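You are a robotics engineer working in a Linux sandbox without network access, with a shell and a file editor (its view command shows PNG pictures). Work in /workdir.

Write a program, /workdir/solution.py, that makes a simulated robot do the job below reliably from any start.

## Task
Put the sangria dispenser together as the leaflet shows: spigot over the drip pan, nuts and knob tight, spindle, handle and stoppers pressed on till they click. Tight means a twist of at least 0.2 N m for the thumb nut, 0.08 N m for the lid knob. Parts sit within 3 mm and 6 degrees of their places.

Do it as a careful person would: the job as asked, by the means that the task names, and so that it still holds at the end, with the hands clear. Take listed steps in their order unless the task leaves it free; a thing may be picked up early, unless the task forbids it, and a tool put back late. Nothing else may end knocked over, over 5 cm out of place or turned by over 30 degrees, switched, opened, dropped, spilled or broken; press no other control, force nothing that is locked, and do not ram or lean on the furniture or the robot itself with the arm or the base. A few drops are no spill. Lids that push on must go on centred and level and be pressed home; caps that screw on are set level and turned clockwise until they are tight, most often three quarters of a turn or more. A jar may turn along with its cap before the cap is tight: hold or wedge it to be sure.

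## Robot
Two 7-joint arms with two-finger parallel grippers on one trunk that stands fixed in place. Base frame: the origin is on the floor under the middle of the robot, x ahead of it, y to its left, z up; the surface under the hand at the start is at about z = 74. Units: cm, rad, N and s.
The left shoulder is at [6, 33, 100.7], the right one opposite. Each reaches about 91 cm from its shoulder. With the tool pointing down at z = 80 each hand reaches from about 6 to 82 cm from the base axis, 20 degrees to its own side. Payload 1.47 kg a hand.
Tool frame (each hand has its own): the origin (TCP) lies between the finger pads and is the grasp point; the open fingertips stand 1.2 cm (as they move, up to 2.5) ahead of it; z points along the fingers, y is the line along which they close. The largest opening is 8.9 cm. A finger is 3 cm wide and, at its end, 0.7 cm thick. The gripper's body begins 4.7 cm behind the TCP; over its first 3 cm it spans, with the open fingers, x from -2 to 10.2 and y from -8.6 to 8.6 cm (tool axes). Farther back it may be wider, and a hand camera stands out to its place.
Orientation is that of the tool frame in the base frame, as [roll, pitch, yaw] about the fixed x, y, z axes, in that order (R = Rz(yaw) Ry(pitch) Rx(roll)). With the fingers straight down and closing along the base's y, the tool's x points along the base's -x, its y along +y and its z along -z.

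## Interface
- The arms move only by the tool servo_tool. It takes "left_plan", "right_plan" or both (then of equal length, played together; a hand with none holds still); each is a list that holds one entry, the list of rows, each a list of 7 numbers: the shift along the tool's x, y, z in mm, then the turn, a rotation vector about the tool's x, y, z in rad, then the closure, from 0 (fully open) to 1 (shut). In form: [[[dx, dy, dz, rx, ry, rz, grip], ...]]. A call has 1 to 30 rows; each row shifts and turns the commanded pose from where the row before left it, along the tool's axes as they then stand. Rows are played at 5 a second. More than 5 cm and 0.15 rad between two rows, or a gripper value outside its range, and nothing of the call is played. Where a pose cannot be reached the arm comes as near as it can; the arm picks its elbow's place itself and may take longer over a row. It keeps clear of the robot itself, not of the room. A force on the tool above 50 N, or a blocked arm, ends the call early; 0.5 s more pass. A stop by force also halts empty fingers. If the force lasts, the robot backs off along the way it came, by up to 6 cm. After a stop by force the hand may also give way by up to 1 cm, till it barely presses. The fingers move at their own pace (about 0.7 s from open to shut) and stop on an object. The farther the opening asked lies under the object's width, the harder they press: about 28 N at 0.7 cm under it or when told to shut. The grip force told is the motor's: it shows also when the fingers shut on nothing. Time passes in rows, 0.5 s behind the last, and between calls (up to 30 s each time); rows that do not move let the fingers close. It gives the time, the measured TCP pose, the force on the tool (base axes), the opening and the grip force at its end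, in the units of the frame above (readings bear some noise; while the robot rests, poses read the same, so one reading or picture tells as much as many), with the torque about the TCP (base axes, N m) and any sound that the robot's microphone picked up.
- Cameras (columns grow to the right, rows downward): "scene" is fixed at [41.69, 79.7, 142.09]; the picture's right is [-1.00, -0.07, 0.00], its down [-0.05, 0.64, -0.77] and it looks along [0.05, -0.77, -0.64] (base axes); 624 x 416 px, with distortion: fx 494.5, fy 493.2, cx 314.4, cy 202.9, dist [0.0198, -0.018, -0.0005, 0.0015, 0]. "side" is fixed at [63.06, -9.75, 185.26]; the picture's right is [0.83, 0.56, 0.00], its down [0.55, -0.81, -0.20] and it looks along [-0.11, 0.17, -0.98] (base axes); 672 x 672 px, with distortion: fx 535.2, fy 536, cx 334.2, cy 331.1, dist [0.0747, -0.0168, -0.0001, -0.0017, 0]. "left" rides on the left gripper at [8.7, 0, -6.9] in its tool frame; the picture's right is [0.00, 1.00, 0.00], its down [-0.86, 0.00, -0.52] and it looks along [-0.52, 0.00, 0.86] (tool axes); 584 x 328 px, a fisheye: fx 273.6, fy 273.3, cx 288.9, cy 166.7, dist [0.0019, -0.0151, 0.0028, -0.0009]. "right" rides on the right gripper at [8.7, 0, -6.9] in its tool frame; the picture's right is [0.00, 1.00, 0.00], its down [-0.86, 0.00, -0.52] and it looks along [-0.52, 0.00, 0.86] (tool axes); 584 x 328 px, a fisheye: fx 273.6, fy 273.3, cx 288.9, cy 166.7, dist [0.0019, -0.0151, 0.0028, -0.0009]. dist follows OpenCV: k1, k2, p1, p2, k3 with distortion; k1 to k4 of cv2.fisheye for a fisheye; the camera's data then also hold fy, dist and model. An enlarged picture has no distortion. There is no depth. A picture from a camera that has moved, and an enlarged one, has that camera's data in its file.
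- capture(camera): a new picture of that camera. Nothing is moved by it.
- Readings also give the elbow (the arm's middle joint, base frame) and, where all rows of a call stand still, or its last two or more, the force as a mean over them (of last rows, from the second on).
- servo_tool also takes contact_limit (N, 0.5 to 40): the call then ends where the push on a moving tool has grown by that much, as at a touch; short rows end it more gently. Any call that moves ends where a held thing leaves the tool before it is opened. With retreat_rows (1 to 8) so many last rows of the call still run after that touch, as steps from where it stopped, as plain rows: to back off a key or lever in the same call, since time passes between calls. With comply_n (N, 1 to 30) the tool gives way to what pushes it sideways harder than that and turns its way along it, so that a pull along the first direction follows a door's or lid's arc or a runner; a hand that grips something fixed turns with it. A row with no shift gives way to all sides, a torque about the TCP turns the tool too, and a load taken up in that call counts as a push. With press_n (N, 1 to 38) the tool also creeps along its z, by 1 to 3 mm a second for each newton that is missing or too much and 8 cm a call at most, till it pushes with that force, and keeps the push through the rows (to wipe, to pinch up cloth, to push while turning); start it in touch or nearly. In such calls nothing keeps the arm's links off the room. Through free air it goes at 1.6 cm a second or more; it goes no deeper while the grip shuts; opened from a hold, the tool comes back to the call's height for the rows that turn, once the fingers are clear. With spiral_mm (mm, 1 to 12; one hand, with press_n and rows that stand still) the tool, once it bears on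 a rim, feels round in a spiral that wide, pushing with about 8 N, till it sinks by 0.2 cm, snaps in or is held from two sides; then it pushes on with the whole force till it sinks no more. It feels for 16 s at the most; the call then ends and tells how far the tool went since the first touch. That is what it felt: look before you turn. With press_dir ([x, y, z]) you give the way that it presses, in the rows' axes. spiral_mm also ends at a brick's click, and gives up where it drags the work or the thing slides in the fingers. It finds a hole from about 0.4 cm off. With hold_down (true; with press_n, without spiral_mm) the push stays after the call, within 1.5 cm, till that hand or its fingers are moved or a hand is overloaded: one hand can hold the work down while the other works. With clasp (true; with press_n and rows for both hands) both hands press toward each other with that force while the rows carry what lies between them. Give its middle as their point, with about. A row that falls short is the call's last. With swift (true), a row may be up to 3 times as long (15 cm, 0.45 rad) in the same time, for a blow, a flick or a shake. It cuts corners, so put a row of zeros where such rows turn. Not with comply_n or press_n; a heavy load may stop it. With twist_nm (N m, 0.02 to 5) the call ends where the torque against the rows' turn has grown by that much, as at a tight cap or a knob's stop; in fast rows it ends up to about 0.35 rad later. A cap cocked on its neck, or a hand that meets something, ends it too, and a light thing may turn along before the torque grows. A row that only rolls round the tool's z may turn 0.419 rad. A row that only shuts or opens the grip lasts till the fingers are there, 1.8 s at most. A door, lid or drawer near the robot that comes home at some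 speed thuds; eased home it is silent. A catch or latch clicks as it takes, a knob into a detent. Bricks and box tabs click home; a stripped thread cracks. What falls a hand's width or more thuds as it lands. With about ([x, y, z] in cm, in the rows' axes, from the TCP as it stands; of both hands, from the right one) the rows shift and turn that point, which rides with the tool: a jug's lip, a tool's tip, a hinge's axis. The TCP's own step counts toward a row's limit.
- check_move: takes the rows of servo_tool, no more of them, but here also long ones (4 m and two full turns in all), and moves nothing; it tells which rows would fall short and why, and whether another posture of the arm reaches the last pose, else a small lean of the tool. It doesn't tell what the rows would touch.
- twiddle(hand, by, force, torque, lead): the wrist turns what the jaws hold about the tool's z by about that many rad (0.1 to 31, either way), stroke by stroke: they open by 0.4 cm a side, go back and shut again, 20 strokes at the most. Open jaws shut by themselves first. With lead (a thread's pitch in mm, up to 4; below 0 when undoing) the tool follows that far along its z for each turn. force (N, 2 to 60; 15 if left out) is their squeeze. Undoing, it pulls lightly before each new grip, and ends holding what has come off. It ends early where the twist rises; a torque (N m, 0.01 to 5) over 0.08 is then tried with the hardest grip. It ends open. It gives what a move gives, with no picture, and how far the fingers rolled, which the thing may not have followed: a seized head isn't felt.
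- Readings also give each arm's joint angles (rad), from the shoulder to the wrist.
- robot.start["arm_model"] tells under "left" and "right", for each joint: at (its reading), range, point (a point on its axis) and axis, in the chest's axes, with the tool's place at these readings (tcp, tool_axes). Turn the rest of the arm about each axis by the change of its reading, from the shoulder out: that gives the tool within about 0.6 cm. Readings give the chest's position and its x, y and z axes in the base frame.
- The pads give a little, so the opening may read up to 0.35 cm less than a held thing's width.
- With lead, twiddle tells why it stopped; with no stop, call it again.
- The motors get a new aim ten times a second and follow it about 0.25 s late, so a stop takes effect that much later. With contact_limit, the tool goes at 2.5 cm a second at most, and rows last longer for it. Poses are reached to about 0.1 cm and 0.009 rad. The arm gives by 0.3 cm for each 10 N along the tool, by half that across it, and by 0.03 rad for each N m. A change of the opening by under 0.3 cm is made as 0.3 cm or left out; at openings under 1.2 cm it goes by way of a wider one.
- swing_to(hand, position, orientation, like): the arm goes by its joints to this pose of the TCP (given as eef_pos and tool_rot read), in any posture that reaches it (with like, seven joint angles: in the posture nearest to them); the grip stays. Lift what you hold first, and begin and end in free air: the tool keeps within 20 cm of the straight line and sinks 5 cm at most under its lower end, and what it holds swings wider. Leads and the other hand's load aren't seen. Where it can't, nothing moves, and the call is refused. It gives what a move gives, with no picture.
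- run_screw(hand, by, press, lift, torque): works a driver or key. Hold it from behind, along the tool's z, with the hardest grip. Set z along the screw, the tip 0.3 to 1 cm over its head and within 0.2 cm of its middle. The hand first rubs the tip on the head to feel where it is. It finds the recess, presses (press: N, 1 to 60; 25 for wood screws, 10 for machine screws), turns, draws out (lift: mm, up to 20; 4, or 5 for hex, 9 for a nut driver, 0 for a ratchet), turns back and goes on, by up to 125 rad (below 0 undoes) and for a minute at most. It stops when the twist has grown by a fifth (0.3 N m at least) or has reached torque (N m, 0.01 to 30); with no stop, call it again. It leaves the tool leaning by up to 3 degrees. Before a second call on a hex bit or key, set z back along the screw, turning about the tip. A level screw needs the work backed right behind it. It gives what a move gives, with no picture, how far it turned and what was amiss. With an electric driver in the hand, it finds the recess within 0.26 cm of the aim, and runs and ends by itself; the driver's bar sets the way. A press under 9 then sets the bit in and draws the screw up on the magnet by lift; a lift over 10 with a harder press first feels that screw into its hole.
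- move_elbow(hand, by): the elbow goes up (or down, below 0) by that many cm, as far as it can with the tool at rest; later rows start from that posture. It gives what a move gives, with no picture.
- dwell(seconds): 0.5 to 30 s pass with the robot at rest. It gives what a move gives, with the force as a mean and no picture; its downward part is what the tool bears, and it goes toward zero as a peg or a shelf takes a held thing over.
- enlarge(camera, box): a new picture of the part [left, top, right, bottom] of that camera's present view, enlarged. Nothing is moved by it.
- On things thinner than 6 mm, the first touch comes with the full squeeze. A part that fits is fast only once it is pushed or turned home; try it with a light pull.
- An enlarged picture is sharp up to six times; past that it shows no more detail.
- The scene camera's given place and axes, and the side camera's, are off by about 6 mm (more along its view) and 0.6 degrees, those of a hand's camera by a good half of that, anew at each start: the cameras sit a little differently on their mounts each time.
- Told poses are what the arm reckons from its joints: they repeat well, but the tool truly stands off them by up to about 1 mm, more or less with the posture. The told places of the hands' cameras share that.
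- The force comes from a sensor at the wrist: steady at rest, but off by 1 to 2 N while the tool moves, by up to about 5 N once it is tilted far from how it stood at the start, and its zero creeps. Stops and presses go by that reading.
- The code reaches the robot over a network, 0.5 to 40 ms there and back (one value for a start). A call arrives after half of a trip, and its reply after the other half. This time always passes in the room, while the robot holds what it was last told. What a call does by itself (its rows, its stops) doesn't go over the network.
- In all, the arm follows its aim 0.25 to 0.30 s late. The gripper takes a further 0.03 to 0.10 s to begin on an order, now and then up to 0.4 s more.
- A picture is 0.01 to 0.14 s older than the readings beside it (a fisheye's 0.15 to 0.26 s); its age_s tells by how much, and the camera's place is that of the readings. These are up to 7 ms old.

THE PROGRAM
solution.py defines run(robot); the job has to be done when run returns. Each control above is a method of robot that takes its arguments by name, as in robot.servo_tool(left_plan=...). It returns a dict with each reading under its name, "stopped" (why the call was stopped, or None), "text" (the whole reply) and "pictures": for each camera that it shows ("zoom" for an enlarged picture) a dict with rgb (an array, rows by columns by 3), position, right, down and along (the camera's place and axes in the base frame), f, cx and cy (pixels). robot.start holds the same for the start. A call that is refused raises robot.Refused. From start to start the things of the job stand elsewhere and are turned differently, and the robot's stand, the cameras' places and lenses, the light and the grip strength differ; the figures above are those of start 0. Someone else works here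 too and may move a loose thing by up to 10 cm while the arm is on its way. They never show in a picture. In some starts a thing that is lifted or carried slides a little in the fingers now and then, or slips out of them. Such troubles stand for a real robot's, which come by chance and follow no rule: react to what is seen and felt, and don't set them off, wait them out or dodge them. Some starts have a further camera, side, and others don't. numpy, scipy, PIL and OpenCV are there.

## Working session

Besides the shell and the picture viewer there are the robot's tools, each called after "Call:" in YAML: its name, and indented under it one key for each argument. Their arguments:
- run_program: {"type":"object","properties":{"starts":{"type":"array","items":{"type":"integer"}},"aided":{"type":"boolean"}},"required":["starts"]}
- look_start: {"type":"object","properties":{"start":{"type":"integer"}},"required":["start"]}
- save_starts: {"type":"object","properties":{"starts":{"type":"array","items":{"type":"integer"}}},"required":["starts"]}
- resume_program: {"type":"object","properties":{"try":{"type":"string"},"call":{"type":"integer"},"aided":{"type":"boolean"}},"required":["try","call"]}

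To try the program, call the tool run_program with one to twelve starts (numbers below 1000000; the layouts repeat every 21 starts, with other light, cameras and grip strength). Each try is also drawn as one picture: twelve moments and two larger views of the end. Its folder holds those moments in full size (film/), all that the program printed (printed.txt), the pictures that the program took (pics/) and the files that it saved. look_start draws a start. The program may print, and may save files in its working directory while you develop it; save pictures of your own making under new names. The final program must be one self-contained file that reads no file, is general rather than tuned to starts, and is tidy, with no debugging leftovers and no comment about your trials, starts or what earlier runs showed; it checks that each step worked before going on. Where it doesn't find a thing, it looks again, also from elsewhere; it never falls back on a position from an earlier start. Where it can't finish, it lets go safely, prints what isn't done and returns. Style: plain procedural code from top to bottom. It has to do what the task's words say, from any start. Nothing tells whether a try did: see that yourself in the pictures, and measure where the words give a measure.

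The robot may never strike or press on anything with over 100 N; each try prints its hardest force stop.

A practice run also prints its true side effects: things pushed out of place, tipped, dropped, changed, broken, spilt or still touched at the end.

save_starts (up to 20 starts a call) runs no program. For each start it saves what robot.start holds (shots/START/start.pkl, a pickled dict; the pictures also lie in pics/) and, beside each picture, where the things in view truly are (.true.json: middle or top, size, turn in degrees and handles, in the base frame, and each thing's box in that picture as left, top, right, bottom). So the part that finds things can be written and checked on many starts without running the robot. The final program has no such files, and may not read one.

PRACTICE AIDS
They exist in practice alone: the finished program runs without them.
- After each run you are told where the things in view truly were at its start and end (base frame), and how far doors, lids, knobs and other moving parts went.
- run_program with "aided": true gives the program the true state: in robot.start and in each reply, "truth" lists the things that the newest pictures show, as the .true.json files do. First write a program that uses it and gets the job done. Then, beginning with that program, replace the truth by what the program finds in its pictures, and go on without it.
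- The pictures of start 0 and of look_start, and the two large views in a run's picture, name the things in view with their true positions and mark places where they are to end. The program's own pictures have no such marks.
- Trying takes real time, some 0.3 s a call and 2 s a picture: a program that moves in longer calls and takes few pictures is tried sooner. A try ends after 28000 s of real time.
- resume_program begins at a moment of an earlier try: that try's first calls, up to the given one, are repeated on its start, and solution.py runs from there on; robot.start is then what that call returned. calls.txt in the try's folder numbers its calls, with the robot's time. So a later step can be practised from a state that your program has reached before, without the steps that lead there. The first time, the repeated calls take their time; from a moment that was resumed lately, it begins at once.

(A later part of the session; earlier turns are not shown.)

```bash
cd /workdir && ls && wc -l src/*.py && cat mk.sh
```

```text
dev
lay.py
mk.sh
mont.py
pics
rect.py
runs
shots
solution.py
src
start0
tmp
    87 src/a_head.py
    71 src/b_kin.py
   160 src/c_parts.py
   318 src/d_vision.py
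    87 src/e_hand.py
   255 src/f_move.py
   161 src/g_survey.py
   266 src/h_plan.py
   443 src/i_skills.py
   186 src/y_steps.py
   146 src/z_run.py
  2180 total
#!/bin/bash
# mk.sh [runfile] : dev build.  mk.sh final : final build without DEV lines
cd /workdir
if [ "$1" = final ]; then cat src/[a-z]_*.py | grep -v '# DEV$' > solution.py
else cat src/[a-y]_*.py dev/devhead.py ${1:-src/z_run.py} > solution.py; fi
python -c "import ast;ast.parse(open('solution.py').read())"; wc -l solution.py
```

```bash
cd /workdir && cat src/i_skills.py
```

```text
# ---------------------------------------------------------------- taking and placing

SEEN = 0.3  # the share of a part's edges that a picture has to show
TRAY = ("pan", "grate")  # these have play in their places and may sit at a slant


def look_at(hand, part):
    """Views that show as much of a part as the hand's camera can from where it is."""
    middle, radius = extent(part)
    sideways = radius * tool_pose(hand)[:3, 1]
    return [look(hand, middle + share * sideways, radius + 2) for share in ((0,) if radius < 8.5 else (-0.5, 0.5))]


def refit(part, views, spread, pivot=None, enough=SEEN, guess=(0, 0, 0)):
    """Corrects the pose of a part and of what is on it, if some views show enough of it. Gives the share shown."""
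    members = [new_part(member["kind"], shifted(member["pose"], guess)) for member in family(part)]
    pose, quality = fit(members, views, known_parts(*family(part)), spread, pivot)
    log("refit", part["kind"], round(quality, 2), quality > enough, (pose - part["pose"])[:3, 3], rotvec(pose @ inverse(part["pose"])))  # DEV
    if quality > enough:
        move_part(part, pose)
    return quality


def refit_loose(part, views):
    """Corrects the pose of a part on the table. Tells whether the views show it there, and what is on it."""
    quality = refit(part, views, loose_spread(part, 0.3))
    if quality < 0.55:
        quality = max(quality, refit(part, views, loose_spread(part, 0.7), enough=max(quality + 0.05, 0.45)))
    return quality > SEEN and all(refit(member, views, loose_spread(member, 0.1)) > SEEN for member in family(part)[1:])


def refit_host(goal, views):
    """Corrects the pose of the part that is to take another one. Flat views correct it only across their sight."""
    host, seat = goal["on"], goal_pose(goal)[:3, 3]
    sight = min((unit(seat - camera(view)[:3, 3]) for view in views), key=lambda way: way[2])
    spread = [0.3, 0.3, 0, 0, 0, 0.03 * bool(KINDS[host["kind"]]["fold"])] if sight[2] < -0.5 else [0, 0.15, 0, 0, 0, 0]
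    if refit(host, views, spread, frame(seat, (0, 0, np.arctan2(sight[1], sight[0])))) < SEEN and not host["on"]:
        host["lost"] = True
        raise Trouble(f"the {host['kind']} is not where it was")


def study(hand, goal):
    """Looks at a narrow place from two sides, as it may not show well behind the part that goes there."""
    host, mouth = goal["on"], goal_pose(goal)[:3, 3] + goal["entry"] * UP
    views = look_around(mouth, extent(new_part(goal["kind"], STANDING))[1] + 2, 2, [hand], family(host))
    if views and host["on"]:
        refit_host(goal, views)
    elif views and not recognise(host, views, table_area(mouth, 2), [STANDING]):
        raise Trouble(f"the {host['kind']} is not where it was")


def grab(job):
    """Looks at a loose part once more and grips it."""
    hand, part = job["hand"], job["part"]
    set_opening(hand, job["width"] + job["spare"])
    travel(hand, job["joints"])
    part["lost"] = not refit_loose(part, look_at(hand, part))
    if part["lost"]:
        raise Trouble(f"the {part['kind']} is not where it was")
    top = family(part)[-1]
    tool = top["pose"] @ inverse(top["at"]) @ job["pose"]
    touched = move(hand, backed(tool, 5), backed(tool, 1.4), step=1, contact_limit=4)
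    for aside in () if touched else 0.08 * np.array([0, 1, -1, 2, -2, 3, -3, 4, -4] if job["slot"] else [0, 3, -3]):
        centre(hand, [0, 0, 1.4], apply(tool, [0, aside, 0]))
        move(hand, shifted(tool_pose(hand), 1.4 * tool[:3, 2]), step=0.3, contact_limit=4)
        if (inverse(tool) @ tool_pose(hand))[2, 3] > -0.25:
            set_opening(hand, 0)
            break
        log("caught", (inverse(tool) @ tool_pose(hand))[:3, 3])  # DEV
    log("take", part["kind"], hand, touched, reading(hand, "width"), job["width"], (inverse(tool) @ tool_pose(hand))[:3, 3])  # DEV
    if abs(reading(hand, "width") + 0.05 - job["width"]) > 0.4:
        part["lost"] = True
        set_opening(hand, job["width"] + job["spare"])
        move(hand, backed(tool, BACK))
        raise Trouble(f"the fingers missed the {part['kind']}")
    pose = inverse(tool_pose(hand)) @ part["pose"]
    pose[1, 3] -= apply(pose, job["pose"][:3, 3])[1]
    state[hand]["held"] = dict(part=part, pose=pose, width=float(reading(hand, "width")), origin=part["pose"],
                               slack=0.35 if job["slot"] else 0.9)


def loosen(hand):
    """Opens the fingers a little from what they hold."""
    held, state[hand]["held"] = state[hand]["held"], None
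    set_opening(hand, held["width"] + held["slack"] if held else reading(hand, "width") + 0.9)


def let_go(hand):
    """Opens the fingers and withdraws them, as far as the arm reaches."""
    loosen(hand)
    move(hand, backed(tool_pose(hand), 2), backed(tool_pose(hand), BACK), may_fall_short=True)


def aim(hand, goal):
    """Sees whether the held part has slid or turned in the fingers, and where the part that is to take it stands.

    One view tells distances poorly, so along the line of sight the part is taken to have slid only downward.
    """
    held, tool = state[hand]["held"], tool_pose(hand)
    part, views = held["part"], look_at(hand, held["part"])
    jaws = frame(tool[:3, 3], (0, 0, np.arctan2(-tool[0, 1], tool[1, 1])))
    height, enough = part["pose"][2, 3], SEEN
    depth = part_points(family(part))[:, 2].max() - apply(tool, [0, 0, tip(held["width"])])[2]
    for slide in np.arange(0, np.clip(depth - 0.3, 0.5, 3.5)):
        guess = (height - slide - part["pose"][2, 3]) * UP
        enough = max(enough, refit(part, views, [0.3, 0.1, 0.6, 0, 0, 0], jaws, enough, guess) + 0.06)
    refit(part, views, [0.3, 0.1, 0.5, 0.08, 0.1, 0.02], jaws, enough + 0.02)
    slid = (part["pose"] @ inverse(held["pose"]) - tool)[:3, 3]
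    sight = unit(extent(part)[0] - camera(views[0])[:3, 3])
    weighted = sight * [1, 1, 0.02]
    move_part(part, shifted(part["pose"], -sight * (weighted @ slid) / (weighted @ sight + 0.05)))
    log("slid", (part["pose"] @ inverse(held["pose"]) - tool)[:3, 3], "sight", sight)  # DEV
    held["pose"] = inverse(tool) @ part["pose"]
    if goal["on"]:
        studied = goal["on"]["pose"]
        refit_host(goal, views + [look(hand, goal_pose(goal)[:3, 3], 12)])
        if narrow(goal):
            move_part(goal["on"], level((studied + goal["on"]["pose"]) / 2))


def height_over(part, goal):
    return (part["pose"] - goal_pose(goal))[2, 3]


def push_down(hand, force):
    """The options of a call that pushes straight down."""
    return dict(press_n=force, press_dir=(-UP @ tool_pose(hand)[:3, :3]).tolist())


def sink(hand, part, goal):
    """Lets a held part straight down till it bears on something, slowly where that is to be expected."""
    heights = [height_over(part, goal)]
    while heights[-1] > goal["short"] * bool(goal["on"]) - 0.5:
        near = min(abs(heights[-1] - goal["entry"]), abs(heights[-1] - goal["short"])) < 0.7
        heights.append(heights[-1] - (0.14 if near else 0.5))
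    move(hand, *[shifted(tool_pose(hand), (height - heights[0]) * UP) for height in heights], contact_limit=goal["force"])
    log("sink", part["kind"], (part["pose"] - goal_pose(goal))[:3, 3], reading(hand, "wrist_force"))  # DEV


def probes(hand, point):
    """Level offsets at which to feel for a narrow way in, most of them along the camera's line of sight."""
    sight = unit(point - (tool_pose(hand) @ CAMERA)[:3, 3])
    steps = sorted(((i, j) for i in range(-3, 4) for j in range(-2, 3)), key=lambda at: np.hypot(at[0] * (0.45 - 0.5 * sight[2]), at[1]))
    ahead = unit(sight * [1, 1, 0])
    return [0.16 * (i * ahead + j * np.cross(UP, ahead)) for i, j in steps[1:11]]


def feel_way(hand, part, goal, over):
    """Sinks the held part from over its goal, and feels for the way on where it catches. Tells whether it got there."""
    origin, resting = state[hand]["held"]["pose"][:3, 3], reading(hand, "wrist_force")
    seated = goal["short"] + np.clip(0.45 * (goal["entry"] - goal["short"]), 0.3, 0.8)
    offsets, spirals, height = probes(hand, over), 2, np.inf
    centre(hand, origin, over)
    for _ in range(11):
        sink(hand, part, goal)
        last, height = height, height_over(part, goal)
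        if height < seated or not goal["on"]:
            return True
        if height < goal["entry"] - 1:
            if height < 2.5 and last - height < 0.1:
                return True
            move(hand, shifted(tool_pose(hand), np.clip((reading(hand, "wrist_force") - resting) * [0.04, 0.04, 0], -0.12, 0.12)))
        elif goal["force"] >= 5 and spirals:
            spirals -= 1
            for angle in (0.8, -0.8) if goal["twist"] and not spirals else ():
                roll(hand, angle, 0.12, **push_down(hand, 8))
            play(hand, np.zeros((3, 6)), spiral_mm=4, **push_down(hand, 8))
        elif goal["force"] < 5 and offsets:
            move(hand, shifted(tool_pose(hand), 0.4 * UP))
            centre(hand, origin, over + offsets.pop(0))
        else:
            break
    return False


def descend(hand, depth, force):
    """Goes slowly down till the tool pushes with a force. Tells whether it does."""
    return move(hand, shifted(tool_pose(hand), -depth * UP), step=0.12, contact_limit=force)


def feel_wall(hand, way, reach):
    """Goes slowly one way. Tells whether the tool meets something within reach, though not at once."""
    start = tool_pose(hand)
    touched = move(hand, shifted(start, reach * way), step=0.06, contact_limit=3)
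    log("wall", touched, (tool_pose(hand) - start)[:3, 3] @ way, reading(hand, "wrist_force"))  # DEV
    return touched and (tool_pose(hand) - start)[:3, 3] @ way > 0.05


def tuck(job):
    """Leads the held pan into its recess, a lower corner first: up to the end wall, then up to the outer wall.

    Tells whether it met both. It is left there at a slant, from which it drops in.
    """
    hand, goal = job["hand"], job["goal"]
    seat, grasp = goal_pose(goal), goal["slant"] @ job["turn"] @ inverse(state[hand]["held"]["pose"])
    end = np.sign(grasp[1, 3])
    dip = seat @ frame((0, 4.4 * end, 0), (-0.06 * end, 0, 0)) @ frame((0, -4.4 * end, 0)) @ inverse(seat)
    tool = shifted(dip @ seat @ grasp, -0.5 * end * seat[:3, 1])
    move(hand, shifted(tool, goal["lift"] * UP), shifted(tool, 1.3 * UP), step=1)
    touched = descend(hand, 1.9, 3)
    log("tuck", touched, (tool_pose(hand) - tool)[:3, 3], reading(hand, "wrist_force"))  # DEV
    if touched and (tool_pose(hand) - tool)[2, 3] < 0.55:
        move(hand, shifted(tool_pose(hand), 0.2 * UP))
        if feel_wall(hand, end * seat[:3, 1], 1.3):
            move(hand, shifted(inverse(dip) @ tool_pose(hand), -0.1 * end * seat[:3, 1]))
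            if feel_wall(hand, seat[:3, 0], 1.5):
                return True
    move(hand, shifted(tool_pose(hand), 1.5 * UP), shifted(seat @ grasp, goal["lift"] * UP), step=1)
    return False


def lower(job):
    """Lets the held part down to its goal, or else takes it up again. Tells whether it got there."""
    hand, part, goal = job["hand"], job["part"], job["goal"]
    heights = np.linspace(goal["lift"], goal["entry"] + 0.6, 2 + int(2 * (goal["lift"] - goal["entry"])))
    tools = way_down(hand, goal, job["tilt"], heights) @ job["turn"] @ inverse(state[hand]["held"]["pose"])
    move(hand, tools[0])
    touched = move(hand, *tools[1:], contact_limit=goal["force"])
    if touched and not goal["on"]:
        return True
    if not touched and feel_way(hand, part, goal, goal_pose(goal)[:3, 3] + heights[-1] * UP):
        return True
    rise = max(goal["entry"] + 0.6 - height_over(part, goal), 0)
    move(hand, shifted(tool_pose(hand), rise * UP), *tools[heights > height_over(part, goal) + rise][::-3], tools[0], step=1)
    return False


def put(job):
    """Carries the held part to its goal and lets it down there."""
    hand, part, goal = job["hand"], job["part"], job["goal"]
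    travel(hand, job["above"])
    for _ in range(3):
        aim(hand, goal)
        if tuck(job) if tucked(goal) else lower(job):
            return
    goal["failed"].append(job)
    raise Trouble(f"the {part['kind']} does not go into its place")


def set_down(hand):
    """Puts what a hand holds back on the table: where it was, or on a free spot.

    After a slip the fingers may hold nothing, or something that hangs from them in an unknown way.
    """
    held = state[hand]["held"]
    part, lift = held["part"], 3.0
    if part["lost"]:
        call("dwell", seconds=1)
        if reading(hand, "width") < 0.25:
            state[hand]["held"] = None
            return
        held["width"], held["slack"], lift = float(reading(hand, "width")), 1.5, 11.0
    option = dict(pose=inverse(held["pose"]), width=held["width"])
    for goal in [new_goal(part["kind"], None, held["origin"]), *table_goals(part)]:
        goal["lift"] = lift
        job = cheapest(placing(hand, part, [option], goal))
        if job:
            put(dict(job, hand=hand, part=part, goal=goal))
            let_go(hand)
            part["lost"] = True
            return
    raise Trouble(f"there is no room to set the {part['kind']} down")


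def mount(part, goal):
    """Notes that a part is in its place."""
    move_part(part, goal_pose(goal))
    part.update(on=goal["on"], at=goal["at"])
    goal["part"] = part


def judge(part, goal, views):
    """Notes what some views show of a part at its goal: that it is in place, sits askew, or is not there."""
    part["on"] = goal["part"] = None
    move_part(part, goal_pose(goal))
    refit_host(goal, views)
    move_part(part, goal_pose(goal))
    spread = [0.3, 0.3, 0.5, 0.06, 0.1, 0.04] if part["kind"] in TRAY else [0, 0, 0.7, 0, 0, 0.06 * bool(KINDS[part["kind"]]["fold"])]
    quality = refit(part, views, spread, goal_pose(goal))
    rise, askew = height_over(part, goal), np.abs(rotvec(inverse(goal_pose(goal)) @ part["pose"])).max()
    log("check", part["kind"], round(quality, 2), rise, askew)  # DEV
    part["lost"] = quality < SEEN or rise < -0.6
    proud = min(0.3 * goal["entry"], 0.5) + goal["short"] * bool(goal["click"])
    if not part["lost"] and not goal["twist"] and rise < proud and askew < 0.07:
        mount(part, goal)
    if not part["lost"] and goal["twist"]:
        flipped = new_part(part["kind"], goal_pose(goal) @ inverted(length_of(part["kind"])))
        pose, better = fit([flipped], views, known_parts(part), spread)
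        log("inverted?", better, pose[:3, 3] - goal_pose(goal)[:3, 3])  # DEV
        move_part(part, pose if better > quality else part["pose"])


def inspect(part, goal, hand=None):
    """Sees whether a part is in its place: from where a hand is, and in case of doubt from two more sides."""
    middle, radius = extent(new_part(part["kind"], goal_pose(goal)))
    goal["part"] = None
    if hand and part["kind"] not in TRAY:
        judge(part, goal, look_at(hand, part) + [look(hand, middle, 12)])
    if goal["part"] is None:
        move_part(part, goal_pose(goal))
        part["lost"] = False
        judge(part, goal, look_around(middle, radius + 4, 2, seen=[*family(part), goal["on"]]))


# ---------------------------------------------------------------- screwing and pressing

def free_roll(hand, part, way):
    """How far the upright tool can roll round a part, clockwise (1) or counterclockwise (-1)."""
    angles = np.arange(0.1, 5.8, 0.1)
    joints = reading(hand, "joint angles") + np.outer(way * roll_sign(hand) * angles, np.eye(7)[6])
    free = gap(placed_balls(links(hand, joints)[1], body_balls(reading(hand, "width"))), obstacles(*family(part))) > 0.1
    return 0.1 * np.argmin(np.r_[free & (np.abs(joints[:, 6]) < 2.85), False])


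def roll(hand, angle, pace, **options):
    """Rolls the upright tool, by pace a row at the most. Tells how far it went, and whether it was stopped."""
    tool, count = tool_pose(hand), int(abs(angle) / pace) + 1
    stopped = play(hand, [[0, 0, 0, 0, 0, angle / count]] * count, **options)["stopped"]
    return angle / 2 + wrap(yaw_of(inverse(tool) @ tool_pose(hand)) - angle / 2), bool(stopped)


def regrip(hand, part, seat, width, back):
    """Lets go of a threaded part, rolls back round it by up to an angle, and takes it again with the tool upright."""
    loosen(hand)
    tool = tool_pose(hand)
    if incline(tool) < np.pi - 0.02:
        move(hand, fingertips(seat, np.arctan2(tool[1, 0], tool[0, 0]), 0, width, 0))
    roll(hand, -min(free_roll(hand, part, -1), back), 0.41)
    centre(hand, [0, 0, tip(width)], seat)
    set_opening(hand, 0)


def screw(hand, part, goal):
    """Screws the held part down, stroke by stroke, till two strokes in a row meet the twist."""
    state[hand]["held"], width, stops = None, reading(hand, "width"), 0
    seat = apply(tool_pose(hand), [0, 0, tip(width)])
    seat[2] = goal_pose(goal)[2, 3] + GRIPS[part["kind"]][0]["at"][2] + 0.1
    if incline(tool_pose(hand)) < np.pi - 0.04:
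        regrip(hand, part, seat, width, 0)
    for _ in range(30):
        quick = goal["turns"] - goal["turned"]
        stroke = min(free_roll(hand, part, 1), quick if quick > 1 else 6)
        went, stopped = roll(hand, stroke, 0.41 if quick > 1 else 0.12, twist_nm=goal["twist"], **push_down(hand, goal["force"]))
        goal["turned"] += went
        log("stroke", went, stopped, goal["turned"], tool_pose(hand)[:3, 3] + [0, 0, -tip(width)] - seat, reading(hand, "wrist_force"), reading(hand, "torque"), reading(hand, "width"))  # DEV
        seat[:2] = (seat[:2] + tool_pose(hand)[:2, 3]) / 2
        if abs(reading(hand, "width") - width) > 0.4 or goal["turned"] > 2 * goal["turns"]:
            break
        if stopped and goal["turned"] < 0.7 * goal["turns"]:
            goal["turned"] += roll(hand, -min(free_roll(hand, part, -1), 3), 0.3, twist_nm=2 * goal["twist"])[0]
            continue
        stops = stops + 1 if stopped else 0
        if stops == 2:
            move_part(goal["on"], shifted(goal["on"]["pose"], (seat - goal_pose(goal)[:3, 3]) * [1, 1, 0]))
            return mount(part, goal)
        regrip(hand, part, seat, width, 1.6 if stopped else 6)
    part["lost"] = True
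    let_go(hand)
    raise Trouble(f"the {part['kind']} does not get tight")


def touches(hand, points, edge, solids, other_arm=None):
    """Ways to set the shut fingertips on one of some points, best first. Leaning ones use their edge if asked to."""
    poses = np.array([fingertips(point, heading, lean, 0, -1.5 * edge * np.sign(lean)) for point in points
                      for heading in np.arange(16) * np.pi / 8 for lean in (0, 0.1, -0.1, 0.2, -0.2, 0.3, -0.3, 0.45, -0.45)])
    cost, joints = rate(hand, np.stack([shifted(poses, by * UP) for by in (4, 2, 0)], 1), [0], solids, other_arm=other_arm)
    cost += 2 * np.arccos(np.minimum(-poses[:, 2, 2], 1))
    return [dict(hand=hand, cost=cost[i], joints=joints[i], pose=poses[i]) for i in np.argsort(cost) if np.isfinite(cost[i])]


def top_of(part):
    return apply(part["pose"], [0, 0, length_of(part["kind"])])


def plan_press(part):
    """How a hand is to press a part home and, for the spigot's parts, how the other one keeps the jar from tipping."""
    jar = part["on"] if part["on"]["kind"] == "jar" else None
    pairs = []
    for hand in HANDS:
        for press in touches(hand, [top_of(part)], part["kind"] != "spindle", obstacles(part))[:12:3]:
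            if jar:
                rim = apply(jar["pose"], [(5.95 * np.cos(a), 5.95 * np.sin(a), 16.9) for a in np.linspace(1.9, 4.38, 5)])
                hold = cheapest(touches(other(hand), rim, False, obstacles(), whole_arm(hand, press["joints"])))
                press = hold and dict(press, hold=hold, cost=press["cost"] + 0.5 * hold["cost"])
            pairs.append(press)
    if not any(pairs):
        raise Trouble(f"the {part['kind']} is out of reach")
    return cheapest(pairs)


def rub_in(part, goal, reach):
    """Rubs a part that has not dropped into its recess to and fro under the shut fingertips."""
    for hand in HANDS:
        set_opening(hand, 0)
    top = top_of(family(part)[-1])[2] - height_over(part, goal) + goal["entry"]
    point = np.r_[apply(goal_pose(goal), [0.8, 0, 0])[:2], top]
    touch = cheapest(one for hand in HANDS for one in touches(hand, [point], True, obstacles(*family(part))))
    if not touch:
        raise Trouble(f"the {part['kind']} is out of reach")
    hand = touch["hand"]
    travel(hand, touch["joints"])
    move(hand, shifted(touch["pose"], 0.6 * UP))
    descend(hand, goal["entry"] + 1.2, 3)
    tool = tool_pose(hand)
    for axis in (goal_pose(goal)[:3, 0] * 0.5, goal_pose(goal)[:3, 1] * reach) * 2:
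        for side in (1, -1, 0):
            shift = ((tool - tool_pose(hand))[:3, 3] + side * axis) * [1, 1, 0]
            move(hand, shifted(tool_pose(hand), shift), step=0.1, **push_down(hand, 4))
            log("rub", (tool_pose(hand) - touch["pose"])[:3, 3], reading(hand, "wrist_force"))  # DEV
    move(hand, shifted(touch["pose"], 4 * UP))


def press_home(goal):
    """Presses a part with the shut fingertips till it clicks."""
    part = goal["part"]
    for hand in HANDS:
        set_opening(hand, 0)
    press = plan_press(part)
    hand, hold = press["hand"], press.get("hold")
    if hold:
        travel(hold["hand"], hold["joints"])
    travel(hand, press["joints"], alone=not hold)
    try:
        if hold:
            move(hold["hand"], shifted(hold["pose"], 0.5 * UP))
            descend(hold["hand"], 2.5, 3)
            play(hold["hand"], np.zeros((8, 6)), hold_down=True, **push_down(hold["hand"], 15))
        pose = shifted(press["pose"], (goal["entry"] + 0.3) * UP)
        move(hand, pose)
        for share in (0.6, 0.8, 1):
            centre(hand, [0, 0, tip(0)], apply(pose, [0, 0, tip(0)]))
            descend(hand, goal["entry"] + 2.2, share * goal["click"])
            log("press", part["kind"], (tool_pose(hand) - press["pose"])[:3, 3], reading(hand, "wrist_force"), state["heard"], goal["heard"])  # DEV
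            move(hand, pose)
            if state["heard"] > goal["heard"]:
                return
    finally:
        for one in filter(None, (press, hold)):
            move(one["hand"], shifted(one["pose"], 4 * UP), contact_limit=30)
    inspect(part, goal)
    raise Trouble(f"the {part['kind']} does not click")
```

```bash
cd /workdir && cat src/y_steps.py src/z_run.py dev/devhead.py
```

```text
# ---------------------------------------------------------------- the job

def leaflet_steps():
    """The places of all parts, in the leaflet's order."""
    base, jar, pan, lid = (named(kind)[0] for kind in ("base", "jar", "pan", "lid"))
    rods = sorted(((STAND_X + x, y) for x, y in CORNERS), key=lambda rod: -apply(base["pose"], [*rod, 0])[0])
    steps = [new_goal("base", None, base["pose"])]
    steps += [new_goal("leg", base, frame((*rod, 1.8)), entry=12.5, force=6) for rod in rods]
    steps += [new_goal("shelf", base, frame((STAND_X, 0, 11.3)), entry=3.0, force=6)]
    steps += [new_goal("nut", base, frame((*rod, 12.7)), entry=1.6, short=0.8, lean=0, twist=0.3, turns=36) for rod in rods]
    slant = frame((2.2, 0, 0), (0, 0.2, 0)) @ frame((-2.8, 0, 0))
    steps += [new_goal("grate", pan, frame((0, 0, 0.4)), entry=1.2, short=0.5, force=3),
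              new_goal("pan", base, frame((8.05, 0, 1.3)), entry=0.5, force=4, slant=slant),
              new_goal("jar", base, frame((STAND_X, 0, 11.9)), entry=0.8, lift=3.5, force=6),
              new_goal("spindle", jar, frame((SPIGOT_X, 0, 2.8)), entry=1.8, short=0.8, force=3, click=30),
              new_goal("handle", jar, frame((SPIGOT_X, 0, 5.43)), entry=1.0, short=0.3, force=3, click=30)]
    steps += [new_goal(kind, jar, frame((0, y, 1.3)), entry=0.75, lift=16.2, force=4)
              for kind, y in (("ice tube", -2.75), ("basket", 2.75))]
    steps += [new_goal(kind, named(tube)[0], frame((0, 0, 11.4)), entry=0.8, lift=4.8, short=0.2, click=38)
              for kind, tube in (("blue stopper", "ice tube"), ("red stopper", "basket"))]
    steps += [new_goal("knob", lid, frame((0, 0, 1.8)), entry=1.2, short=0.5, lean=0, force=13, twist=0.13, turns=16.5),
              new_goal("lid", jar, frame((0, 0, 15.2)), entry=0.8, force=15)]
    place_base(steps)
    return steps


def loose(kind):
    return [part for part in named(kind) if part["on"] is None]


def at_goal(part, goal):
    """Whether a part was last known to be at a goal, in its place or not."""
    return goal["on"] and part["kind"] == goal["kind"] and np.linalg.norm((part["pose"] - goal_pose(goal))[:2, 3]) < 1.5


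def best_plan(goal):
    """The best way to bring a loose part to a goal in one go, or None. One that is there already comes first."""
    parts = loose(goal["kind"])
    return cheapest(plan(part, goal) for part in [part for part in parts if at_goal(part, goal)] or parts)


def access(goal):
    """The best way to put a part at a goal, wherever it lay; None if there is none."""
    part = loose(goal["kind"])[0]
    options = grasps(part)
    return cheapest(dict(cost=way["cost"] + one["cost"]) for hand in HANDS
                    for one, way in zip(options, placing(hand, part, options, goal)))


def loose_parts():
    return [part for part in known_parts() if part["on"] is None and part["kind"] in LOOSE]


def imagine_gone(parts, question):
    """The answer to a question, asked as if some parts were not on the table."""
    for part in parts:
        move_part(part, shifted(part["pose"], -50 * UP))
    answer = question()
    for part in parts:
        move_part(part, shifted(part["pose"], 50 * UP))
    return answer


def move_neighbour(points, then, keep=()):
    """A way to move aside one of the loose parts near some points that keep then from finding a plan, or None."""
    near = sorted(without(loose_parts(), keep), key=lambda part: cdist(part_points([part]), points).min())[:6]
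    if not imagine_gone(near, then):
        return None
    for part in sorted(near[::-1], key=lambda part: extent(part)[1] < 8):
        if imagine_gone(without(near, [part]), then):
            near = without(near, [part])
    for part in near:
        job = plan(part) and plan_move_aside(part, lambda: imagine_gone(without(near, [part]), then))
        if job:
            return job
    return None


def clear_away(part, then):
    """A way to move a part aside, or first one that keeps the hands from it; None if there is none."""
    if plan(part):
        return plan_move_aside(part, then) or plan_move_aside(part, lambda: plan(part))
    return move_neighbour([part["pose"][:3, 3]], lambda: plan(part), [part])


def next_job(goal):
    """The next thing to do for a goal: to put its part there, or first to move that or another part."""
    parts, host = loose(goal["kind"]), goal["on"]
    if any(map(tumbled, parts)):
        parts = [part for part in parts if tumbled(part)][:1]
        then, places = (lambda: plan(parts[0])), [parts[0]["pose"][:3, 3]]
    elif not access(goal):
        parts = [host] if host["on"] is None and host["kind"] in LOOSE else []
        then, places = (lambda: access(goal)), [goal_pose(goal)[:3, 3]]
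    else:
        job = best_plan(goal)
        if job:
            return job
        then, places = (lambda: best_plan(goal)), [part["pose"][:3, 3] for part in parts]
    for part in parts:
        job = plan(part) and plan_move_aside(part, then)
        if job:
            return job
    job = move_neighbour(places, then, [host, *loose(goal["kind"])]) or parts and clear_away(parts[0], then)
    if not job:
        raise Trouble(f"there is no way to bring the {goal['kind']} to its place")
    return job


def foresee(steps, kind, question):
    """The answer to a question about the next goal of a kind, asked as things will stand when its turn comes."""
    things = state["parts"] + steps
    saved = [dict(thing) for thing in things]
    for goal in steps:
        if goal["part"] is None and goal["kind"] == kind:
            break
        if goal["part"] is None:
            mount(loose(goal["kind"])[0], goal)
    answer = question(goal)
    for thing, was in zip(things, saved):
        thing.update(was)
    return answer


def cut_off(steps, part):
    """Whether the finished steps will keep the hands from a part, even with its neighbours out of the way."""
    return not foresee(steps, part["kind"], lambda _: imagine_gone(without(loose_parts(), [part]), lambda: plan(part)))


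def place_base(steps):
    """Sets where the base is to stand: so near that upright tools reach its rods, and the parts behind it."""
    base, goal = named("base")[0], steps[0]
    rods = apply(base["pose"], [(STAND_X + x, y, 0) for x, y in CORNERS])
    far = cdist(rods[:, :2], [state[hand]["points"][0][:2] for hand in HANDS]).min(1).max()
    most = min(part_points([base])[:, 0].min() - table_area()[0] - 1, 11)
    places = [shifted(base["pose"], [-by, 0, 0]) for by in (min(1.1 * (far - 65), most) * (far > 67), most)]
    stuck = [part for part in loose_parts() if part["pose"][0, 3] > base["pose"][0, 3] and not plan(part)]
    counts = []
    for goal["at"] in places:
        counts.append(sum(cut_off(steps, part) and not foresee(steps, "leg", lambda _: plan(part)) for part in stuck))
    goal["at"] = places[np.argmin(counts)]


def plan_slide(base, goal):
    """The best way to slide the base to a goal, or None."""
    options, shift, jobs = grasps(base), (goal["at"] - base["pose"])[:3, 3], []

    def ways_of(one):
        tool = base["pose"] @ one["pose"]
        return np.array([[backed(tool, BACK), backed(tool, 4), *(shifted(tool, share * shift) for share in (0, 0.3, 0.7, 1)),
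                          backed(shifted(tool, shift), BACK)]])

    for hand in HANDS:
        rated = rate_grasps(hand, options, ways_of, lambda one: one["spare"], obstacles(base), solids_of([base]))
        jobs += [dict(one, part=base, goal=goal, hand=hand, joints=joints, cost=cost + one["cost"])
                 for one, (cost, _, joints) in zip(options, rated)]
    return cheapest(jobs)


def first_job(steps):
    """The next thing to do before the stand is built: to bring the base nearer, and the parts that it would cut off."""
    base, goal = named("base")[0], steps[0]
    parts = loose_parts()

    def rescue(part):
        return clear_away(part, lambda: foresee(steps, part["kind"], lambda later: plan(part, later)))

    if np.linalg.norm((goal["at"] - base["pose"])[:2, 3]) > 1.5:
        state["reserved"] = [(pose, slab(0, 1.8, 13.3, 9.5, x=1.0)) for pose in (base["pose"], goal["at"])]
        ahead = [part for part in parts if distance(part_points([part]), state["reserved"][1:]).min() < 0
                 and distance(part_points([part]), solids_of([new_part("base", goal["at"])])).min() < 2.5]
        job = rescue(ahead[0]) if ahead else plan_slide(base, goal) or move_neighbour(
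            [apply(goal["at"], [12, 0, 0])], lambda: plan_slide(base, goal))
        if job:
            return job
    state["reserved"], goal["at"] = [], base["pose"]
    for part in [part for part in parts if not part["judged"]]:
        later = foresee(steps, part["kind"], lambda _: plan(part))
        now = later and later["cost"] > 1.6 and plan(part)
        job = (now and later["cost"] > now["cost"] + 0.7 or not later and cut_off(steps, part)) and rescue(part)
        part["judged"] = not job or job["part"] is part
        if job:
            return job
    return None


def carry_out(job):
    """Takes a part and puts it on another one or on the table. The base is slid; a part on its thread stays there."""
    hand, part, goal = job["hand"], job["part"], job["goal"]
    log("JOB", part["kind"], "->", goal["on"] and goal["on"]["kind"], job["hand"], "cost", job["cost"], "tilt", job.get("tilt"), "lean", np.arccos(min(1, -(part["pose"] @ job["pose"])[2, 2])), part["pose"][:3, 3], goal_pose(goal)[:3, 3])  # DEV
    if narrow(goal):
        study(hand, goal)
    grab(job)
    goal["heard"] = state["heard"]
    if part["kind"] == "base":
        move(hand, shifted(tool_pose(hand), (goal["at"] - part["pose"])[:3, 3]), step=0.5, contact_limit=30)
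        goal["at"] = level(shifted(part["pose"], (TABLE - part["pose"][2, 3]) * UP))
    elif not (at_goal(part, goal) and 0 < goal["turned"] < 2 * goal["turns"]):
        if move(hand, shifted(tool_pose(hand), 4 * UP), step=1, contact_limit=12):
            let_go(hand)
            raise Trouble(f"the {part['kind']} is stuck")
        put(job)
        goal["turned"] = 0.0
    if goal["twist"]:
        screw(hand, part, goal)
    let_go(hand)
    if not goal["on"]:
        move_part(part, goal["at"])
        if goal["short"]:
            confirm(part, goal["at"])
        else:
            refit_loose(part, look_at(hand, part))
    elif not goal["twist"]:
        inspect(part, goal, hand)
        if goal["part"] is None:
            raise Trouble(f"the {part['kind']} is not seen in its place")
        inspect_load(part)


def inspect_load(host):
    """Sees whether what lies loosely in a part is still in its place, and else takes up that step again."""
    for goal in state["steps"]:
        if goal["on"] is host and goal["done"] and not goal["twist"] and not goal["click"]:
            inspect(goal["part"], goal)
            goal["done"] = goal["part"] is not None


def recover(goal):
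    """Frees the hands after trouble, and finds the parts that are no longer where they were."""
    for hand in HANDS:
        if state[hand]["held"]:
            set_down(hand)
    for part in state["parts"]:
        if at_goal(part, goal) and part["on"] is None:
            if part["lost"]:
                inspect(part, goal)
            in_base = part["kind"] == "pan" or part["kind"] == "grate" and goal["on"]["on"]
            if in_base and not part["lost"] and part["on"] is None:
                rub_in(part, goal, 0.5 if part["kind"] == "pan" else 1.3)
                inspect(part, goal)
            if part["on"]:
                inspect_load(part)
        if part["lost"]:
            riders = [one for one in loose(goal["kind"]) if part is goal["on"] and at_goal(one, goal)]
            locate(part)
            for one in riders:
                move_part(one, goal_pose(goal))
                one["lost"] = True
            inspect_load(part)


def review_jar():
    """Takes up the jar's step again if the work on its spigot has turned it."""
    jar, goal = named("jar")[0], next(goal for goal in state["steps"] if goal["kind"] == "jar")
    if goal["done"] and not named("ice tube")[0]["on"] and abs(yaw_of(inverse(goal_pose(goal)) @ jar["pose"])) > 0.07:
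        log("jar turned", yaw_of(inverse(goal_pose(goal)) @ jar["pose"]))  # DEV
        jar["on"], goal["part"], goal["done"] = None, None, False


def advance(goal):
    """Does the next thing that a step needs: presses its part home, brings that part, or makes way for it."""
    if goal["part"] is not None:
        if goal["click"]:
            press_home(goal)
        goal["done"] = True
        return
    job = next_job(goal) if goal["on"] else first_job(state["steps"])
    if job:
        carry_out(job)
    else:
        mount(named("base")[0], goal)


def next_step():
    return next((goal for goal in state["steps"] if not goal["done"]), None)


def assemble():
    """Takes the steps in their order. After trouble a step is tried again, a few times."""
    while goal := next_step():
        if not goal["tries"]:  # DEV
            dump(f"s{[one is goal for one in state['steps']].index(True)}")  # DEV
            log("STEP", [one is goal for one in state["steps"]].index(True), goal["kind"], "cpu", round(_time.process_time()), _time.strftime("%H:%M:%S"))  # DEV
        goal["tries"] += 1
        try:
            recover(goal)
            review_jar()
            if next_step() is goal:
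                advance(goal)
        except Trouble as trouble:
            log("TROUBLE", trouble)  # DEV
            dump(f"t{state['ncall']}")  # DEV
            goal["tries"] += 4
            if goal["tries"] > 40:
                raise
        if goal["tries"] > 45:
            raise Trouble(f"the {goal['kind']} cannot be brought to its place")


def clear_hand(hand):
    """Sets down what a hand still holds, and takes it away from the table."""
    try:
        if state[hand]["held"]:
            set_down(hand)
        park(hand)
    except (Trouble, state["robot"].Refused) as trouble:
        print(f"The {hand} hand could not go back as planned: {trouble}.")
        if state[hand]["held"]:
            move(hand, shifted(tool_pose(hand), (TABLE - 1 - lowest(carried(hand))) * UP), contact_limit=4)
        loosen(hand)
        move(hand, backed(tool_pose(hand), BACK), contact_limit=10)


def run(robot):
    state.update(robot=robot, read=dict(robot.start), heard=0, steps=[])
    read_arms(robot.start)
    for hand, y in zip(HANDS, (48, -48)):
        state[hand]["home"] = solve(hand, shifted(pointing(0, 0.1), [30, y, 114]))[0][0]
    try:
        survey()
        state["steps"] = leaflet_steps()
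        assemble()
        print("The dispenser is assembled.")
    except Exception as trouble:
        log(_tb.format_exc())  # DEV
        left = ", ".join(goal["kind"] for goal in state["steps"] if not goal["done"])
        print(f"Stopped: {trouble}. Not done: {left or 'all steps'}.")
    for hand in sorted(HANDS, key=lambda hand: not state[hand]["held"]):
        clear_hand(hand)
    dump("end")  # DEV


import time as _time, pickle as _pickle, traceback as _tb  # DEV
_LOG = []  # DEV
def log(*a):  # DEV
    np.set_printoptions(precision=3, suppress=True, linewidth=200)  # DEV
    line = "%.0f/%d " % (state["read"].get("clock", 0), state.get("ncall", 0)) + " ".join(("%.3f" % x) if isinstance(x, (float, np.floating)) else str(x) for x in a)  # DEV
    with open("log.txt", "a") as f: f.write(line + "\n")  # DEV
def dump(name):  # DEV
    _pickle.dump({k: v for k, v in state.items() if k not in ("robot", "views")} | dict(read={k: v for k, v in state["read"].items() if k != "pictures"}), open(name + ".pkl", "wb"))  # DEV
def trace(name, arguments, reply):  # DEV
    state["ncall"] = state.get("ncall", 0) + 1  # DEV
    hand = arguments.get("hand") or arguments.get("camera") or ("left" if "left_plan" in arguments else "right" if "right_plan" in arguments else None)  # DEV
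    text = ""  # DEV
    if hand in HANDS:  # DEV
        opt = {k: v for k, v in arguments.items() if k not in ("left_plan", "right_plan", "hand", "like", "position", "orientation", "camera")}  # DEV
        text = " ".join(str(x) for x in (hand[0], len(arguments.get(hand + "_plan", [[]])[0]), opt or "", *[k[0] + str(state["read"][hand + "_" + k]) for k in ("eef_pos", "tool_rot", "wrist_force", "torque", "width")]))  # DEV
        text += " | " + " ".join(l[:150] for l in reply["text"].split("\n") if name != "enlarge" and not l.startswith(("left_", "right_", "chest", "clock", "left joints allow", "right joints allow")))  # DEV
    with open("trace.txt", "a") as f: f.write("%d %.1f %s %s\n" % (state["ncall"], state["read"]["clock"], name[:5], text))  # DEV
def reload(robot, f, n):  # DEV
    state.update(_pickle.load(open(f, "rb")))  # DEV
    state.update(robot=robot); state["read"].update(robot.start); state.setdefault("heard", 0)  # DEV
    for p in state["parts"]: p.setdefault("at", np.eye(4))  # DEV
    for h in HANDS: state[h].setdefault("lens", _pickle.load(open(f"/workdir/shots/{n % 21}/start.pkl", "rb"))["pictures"][h])  # DEV
```

```bash
cd /workdir && ./mk.sh && rm -rf tmp/src_026 && cp -r src tmp/src_026
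```

```text
2204 solution.py
```

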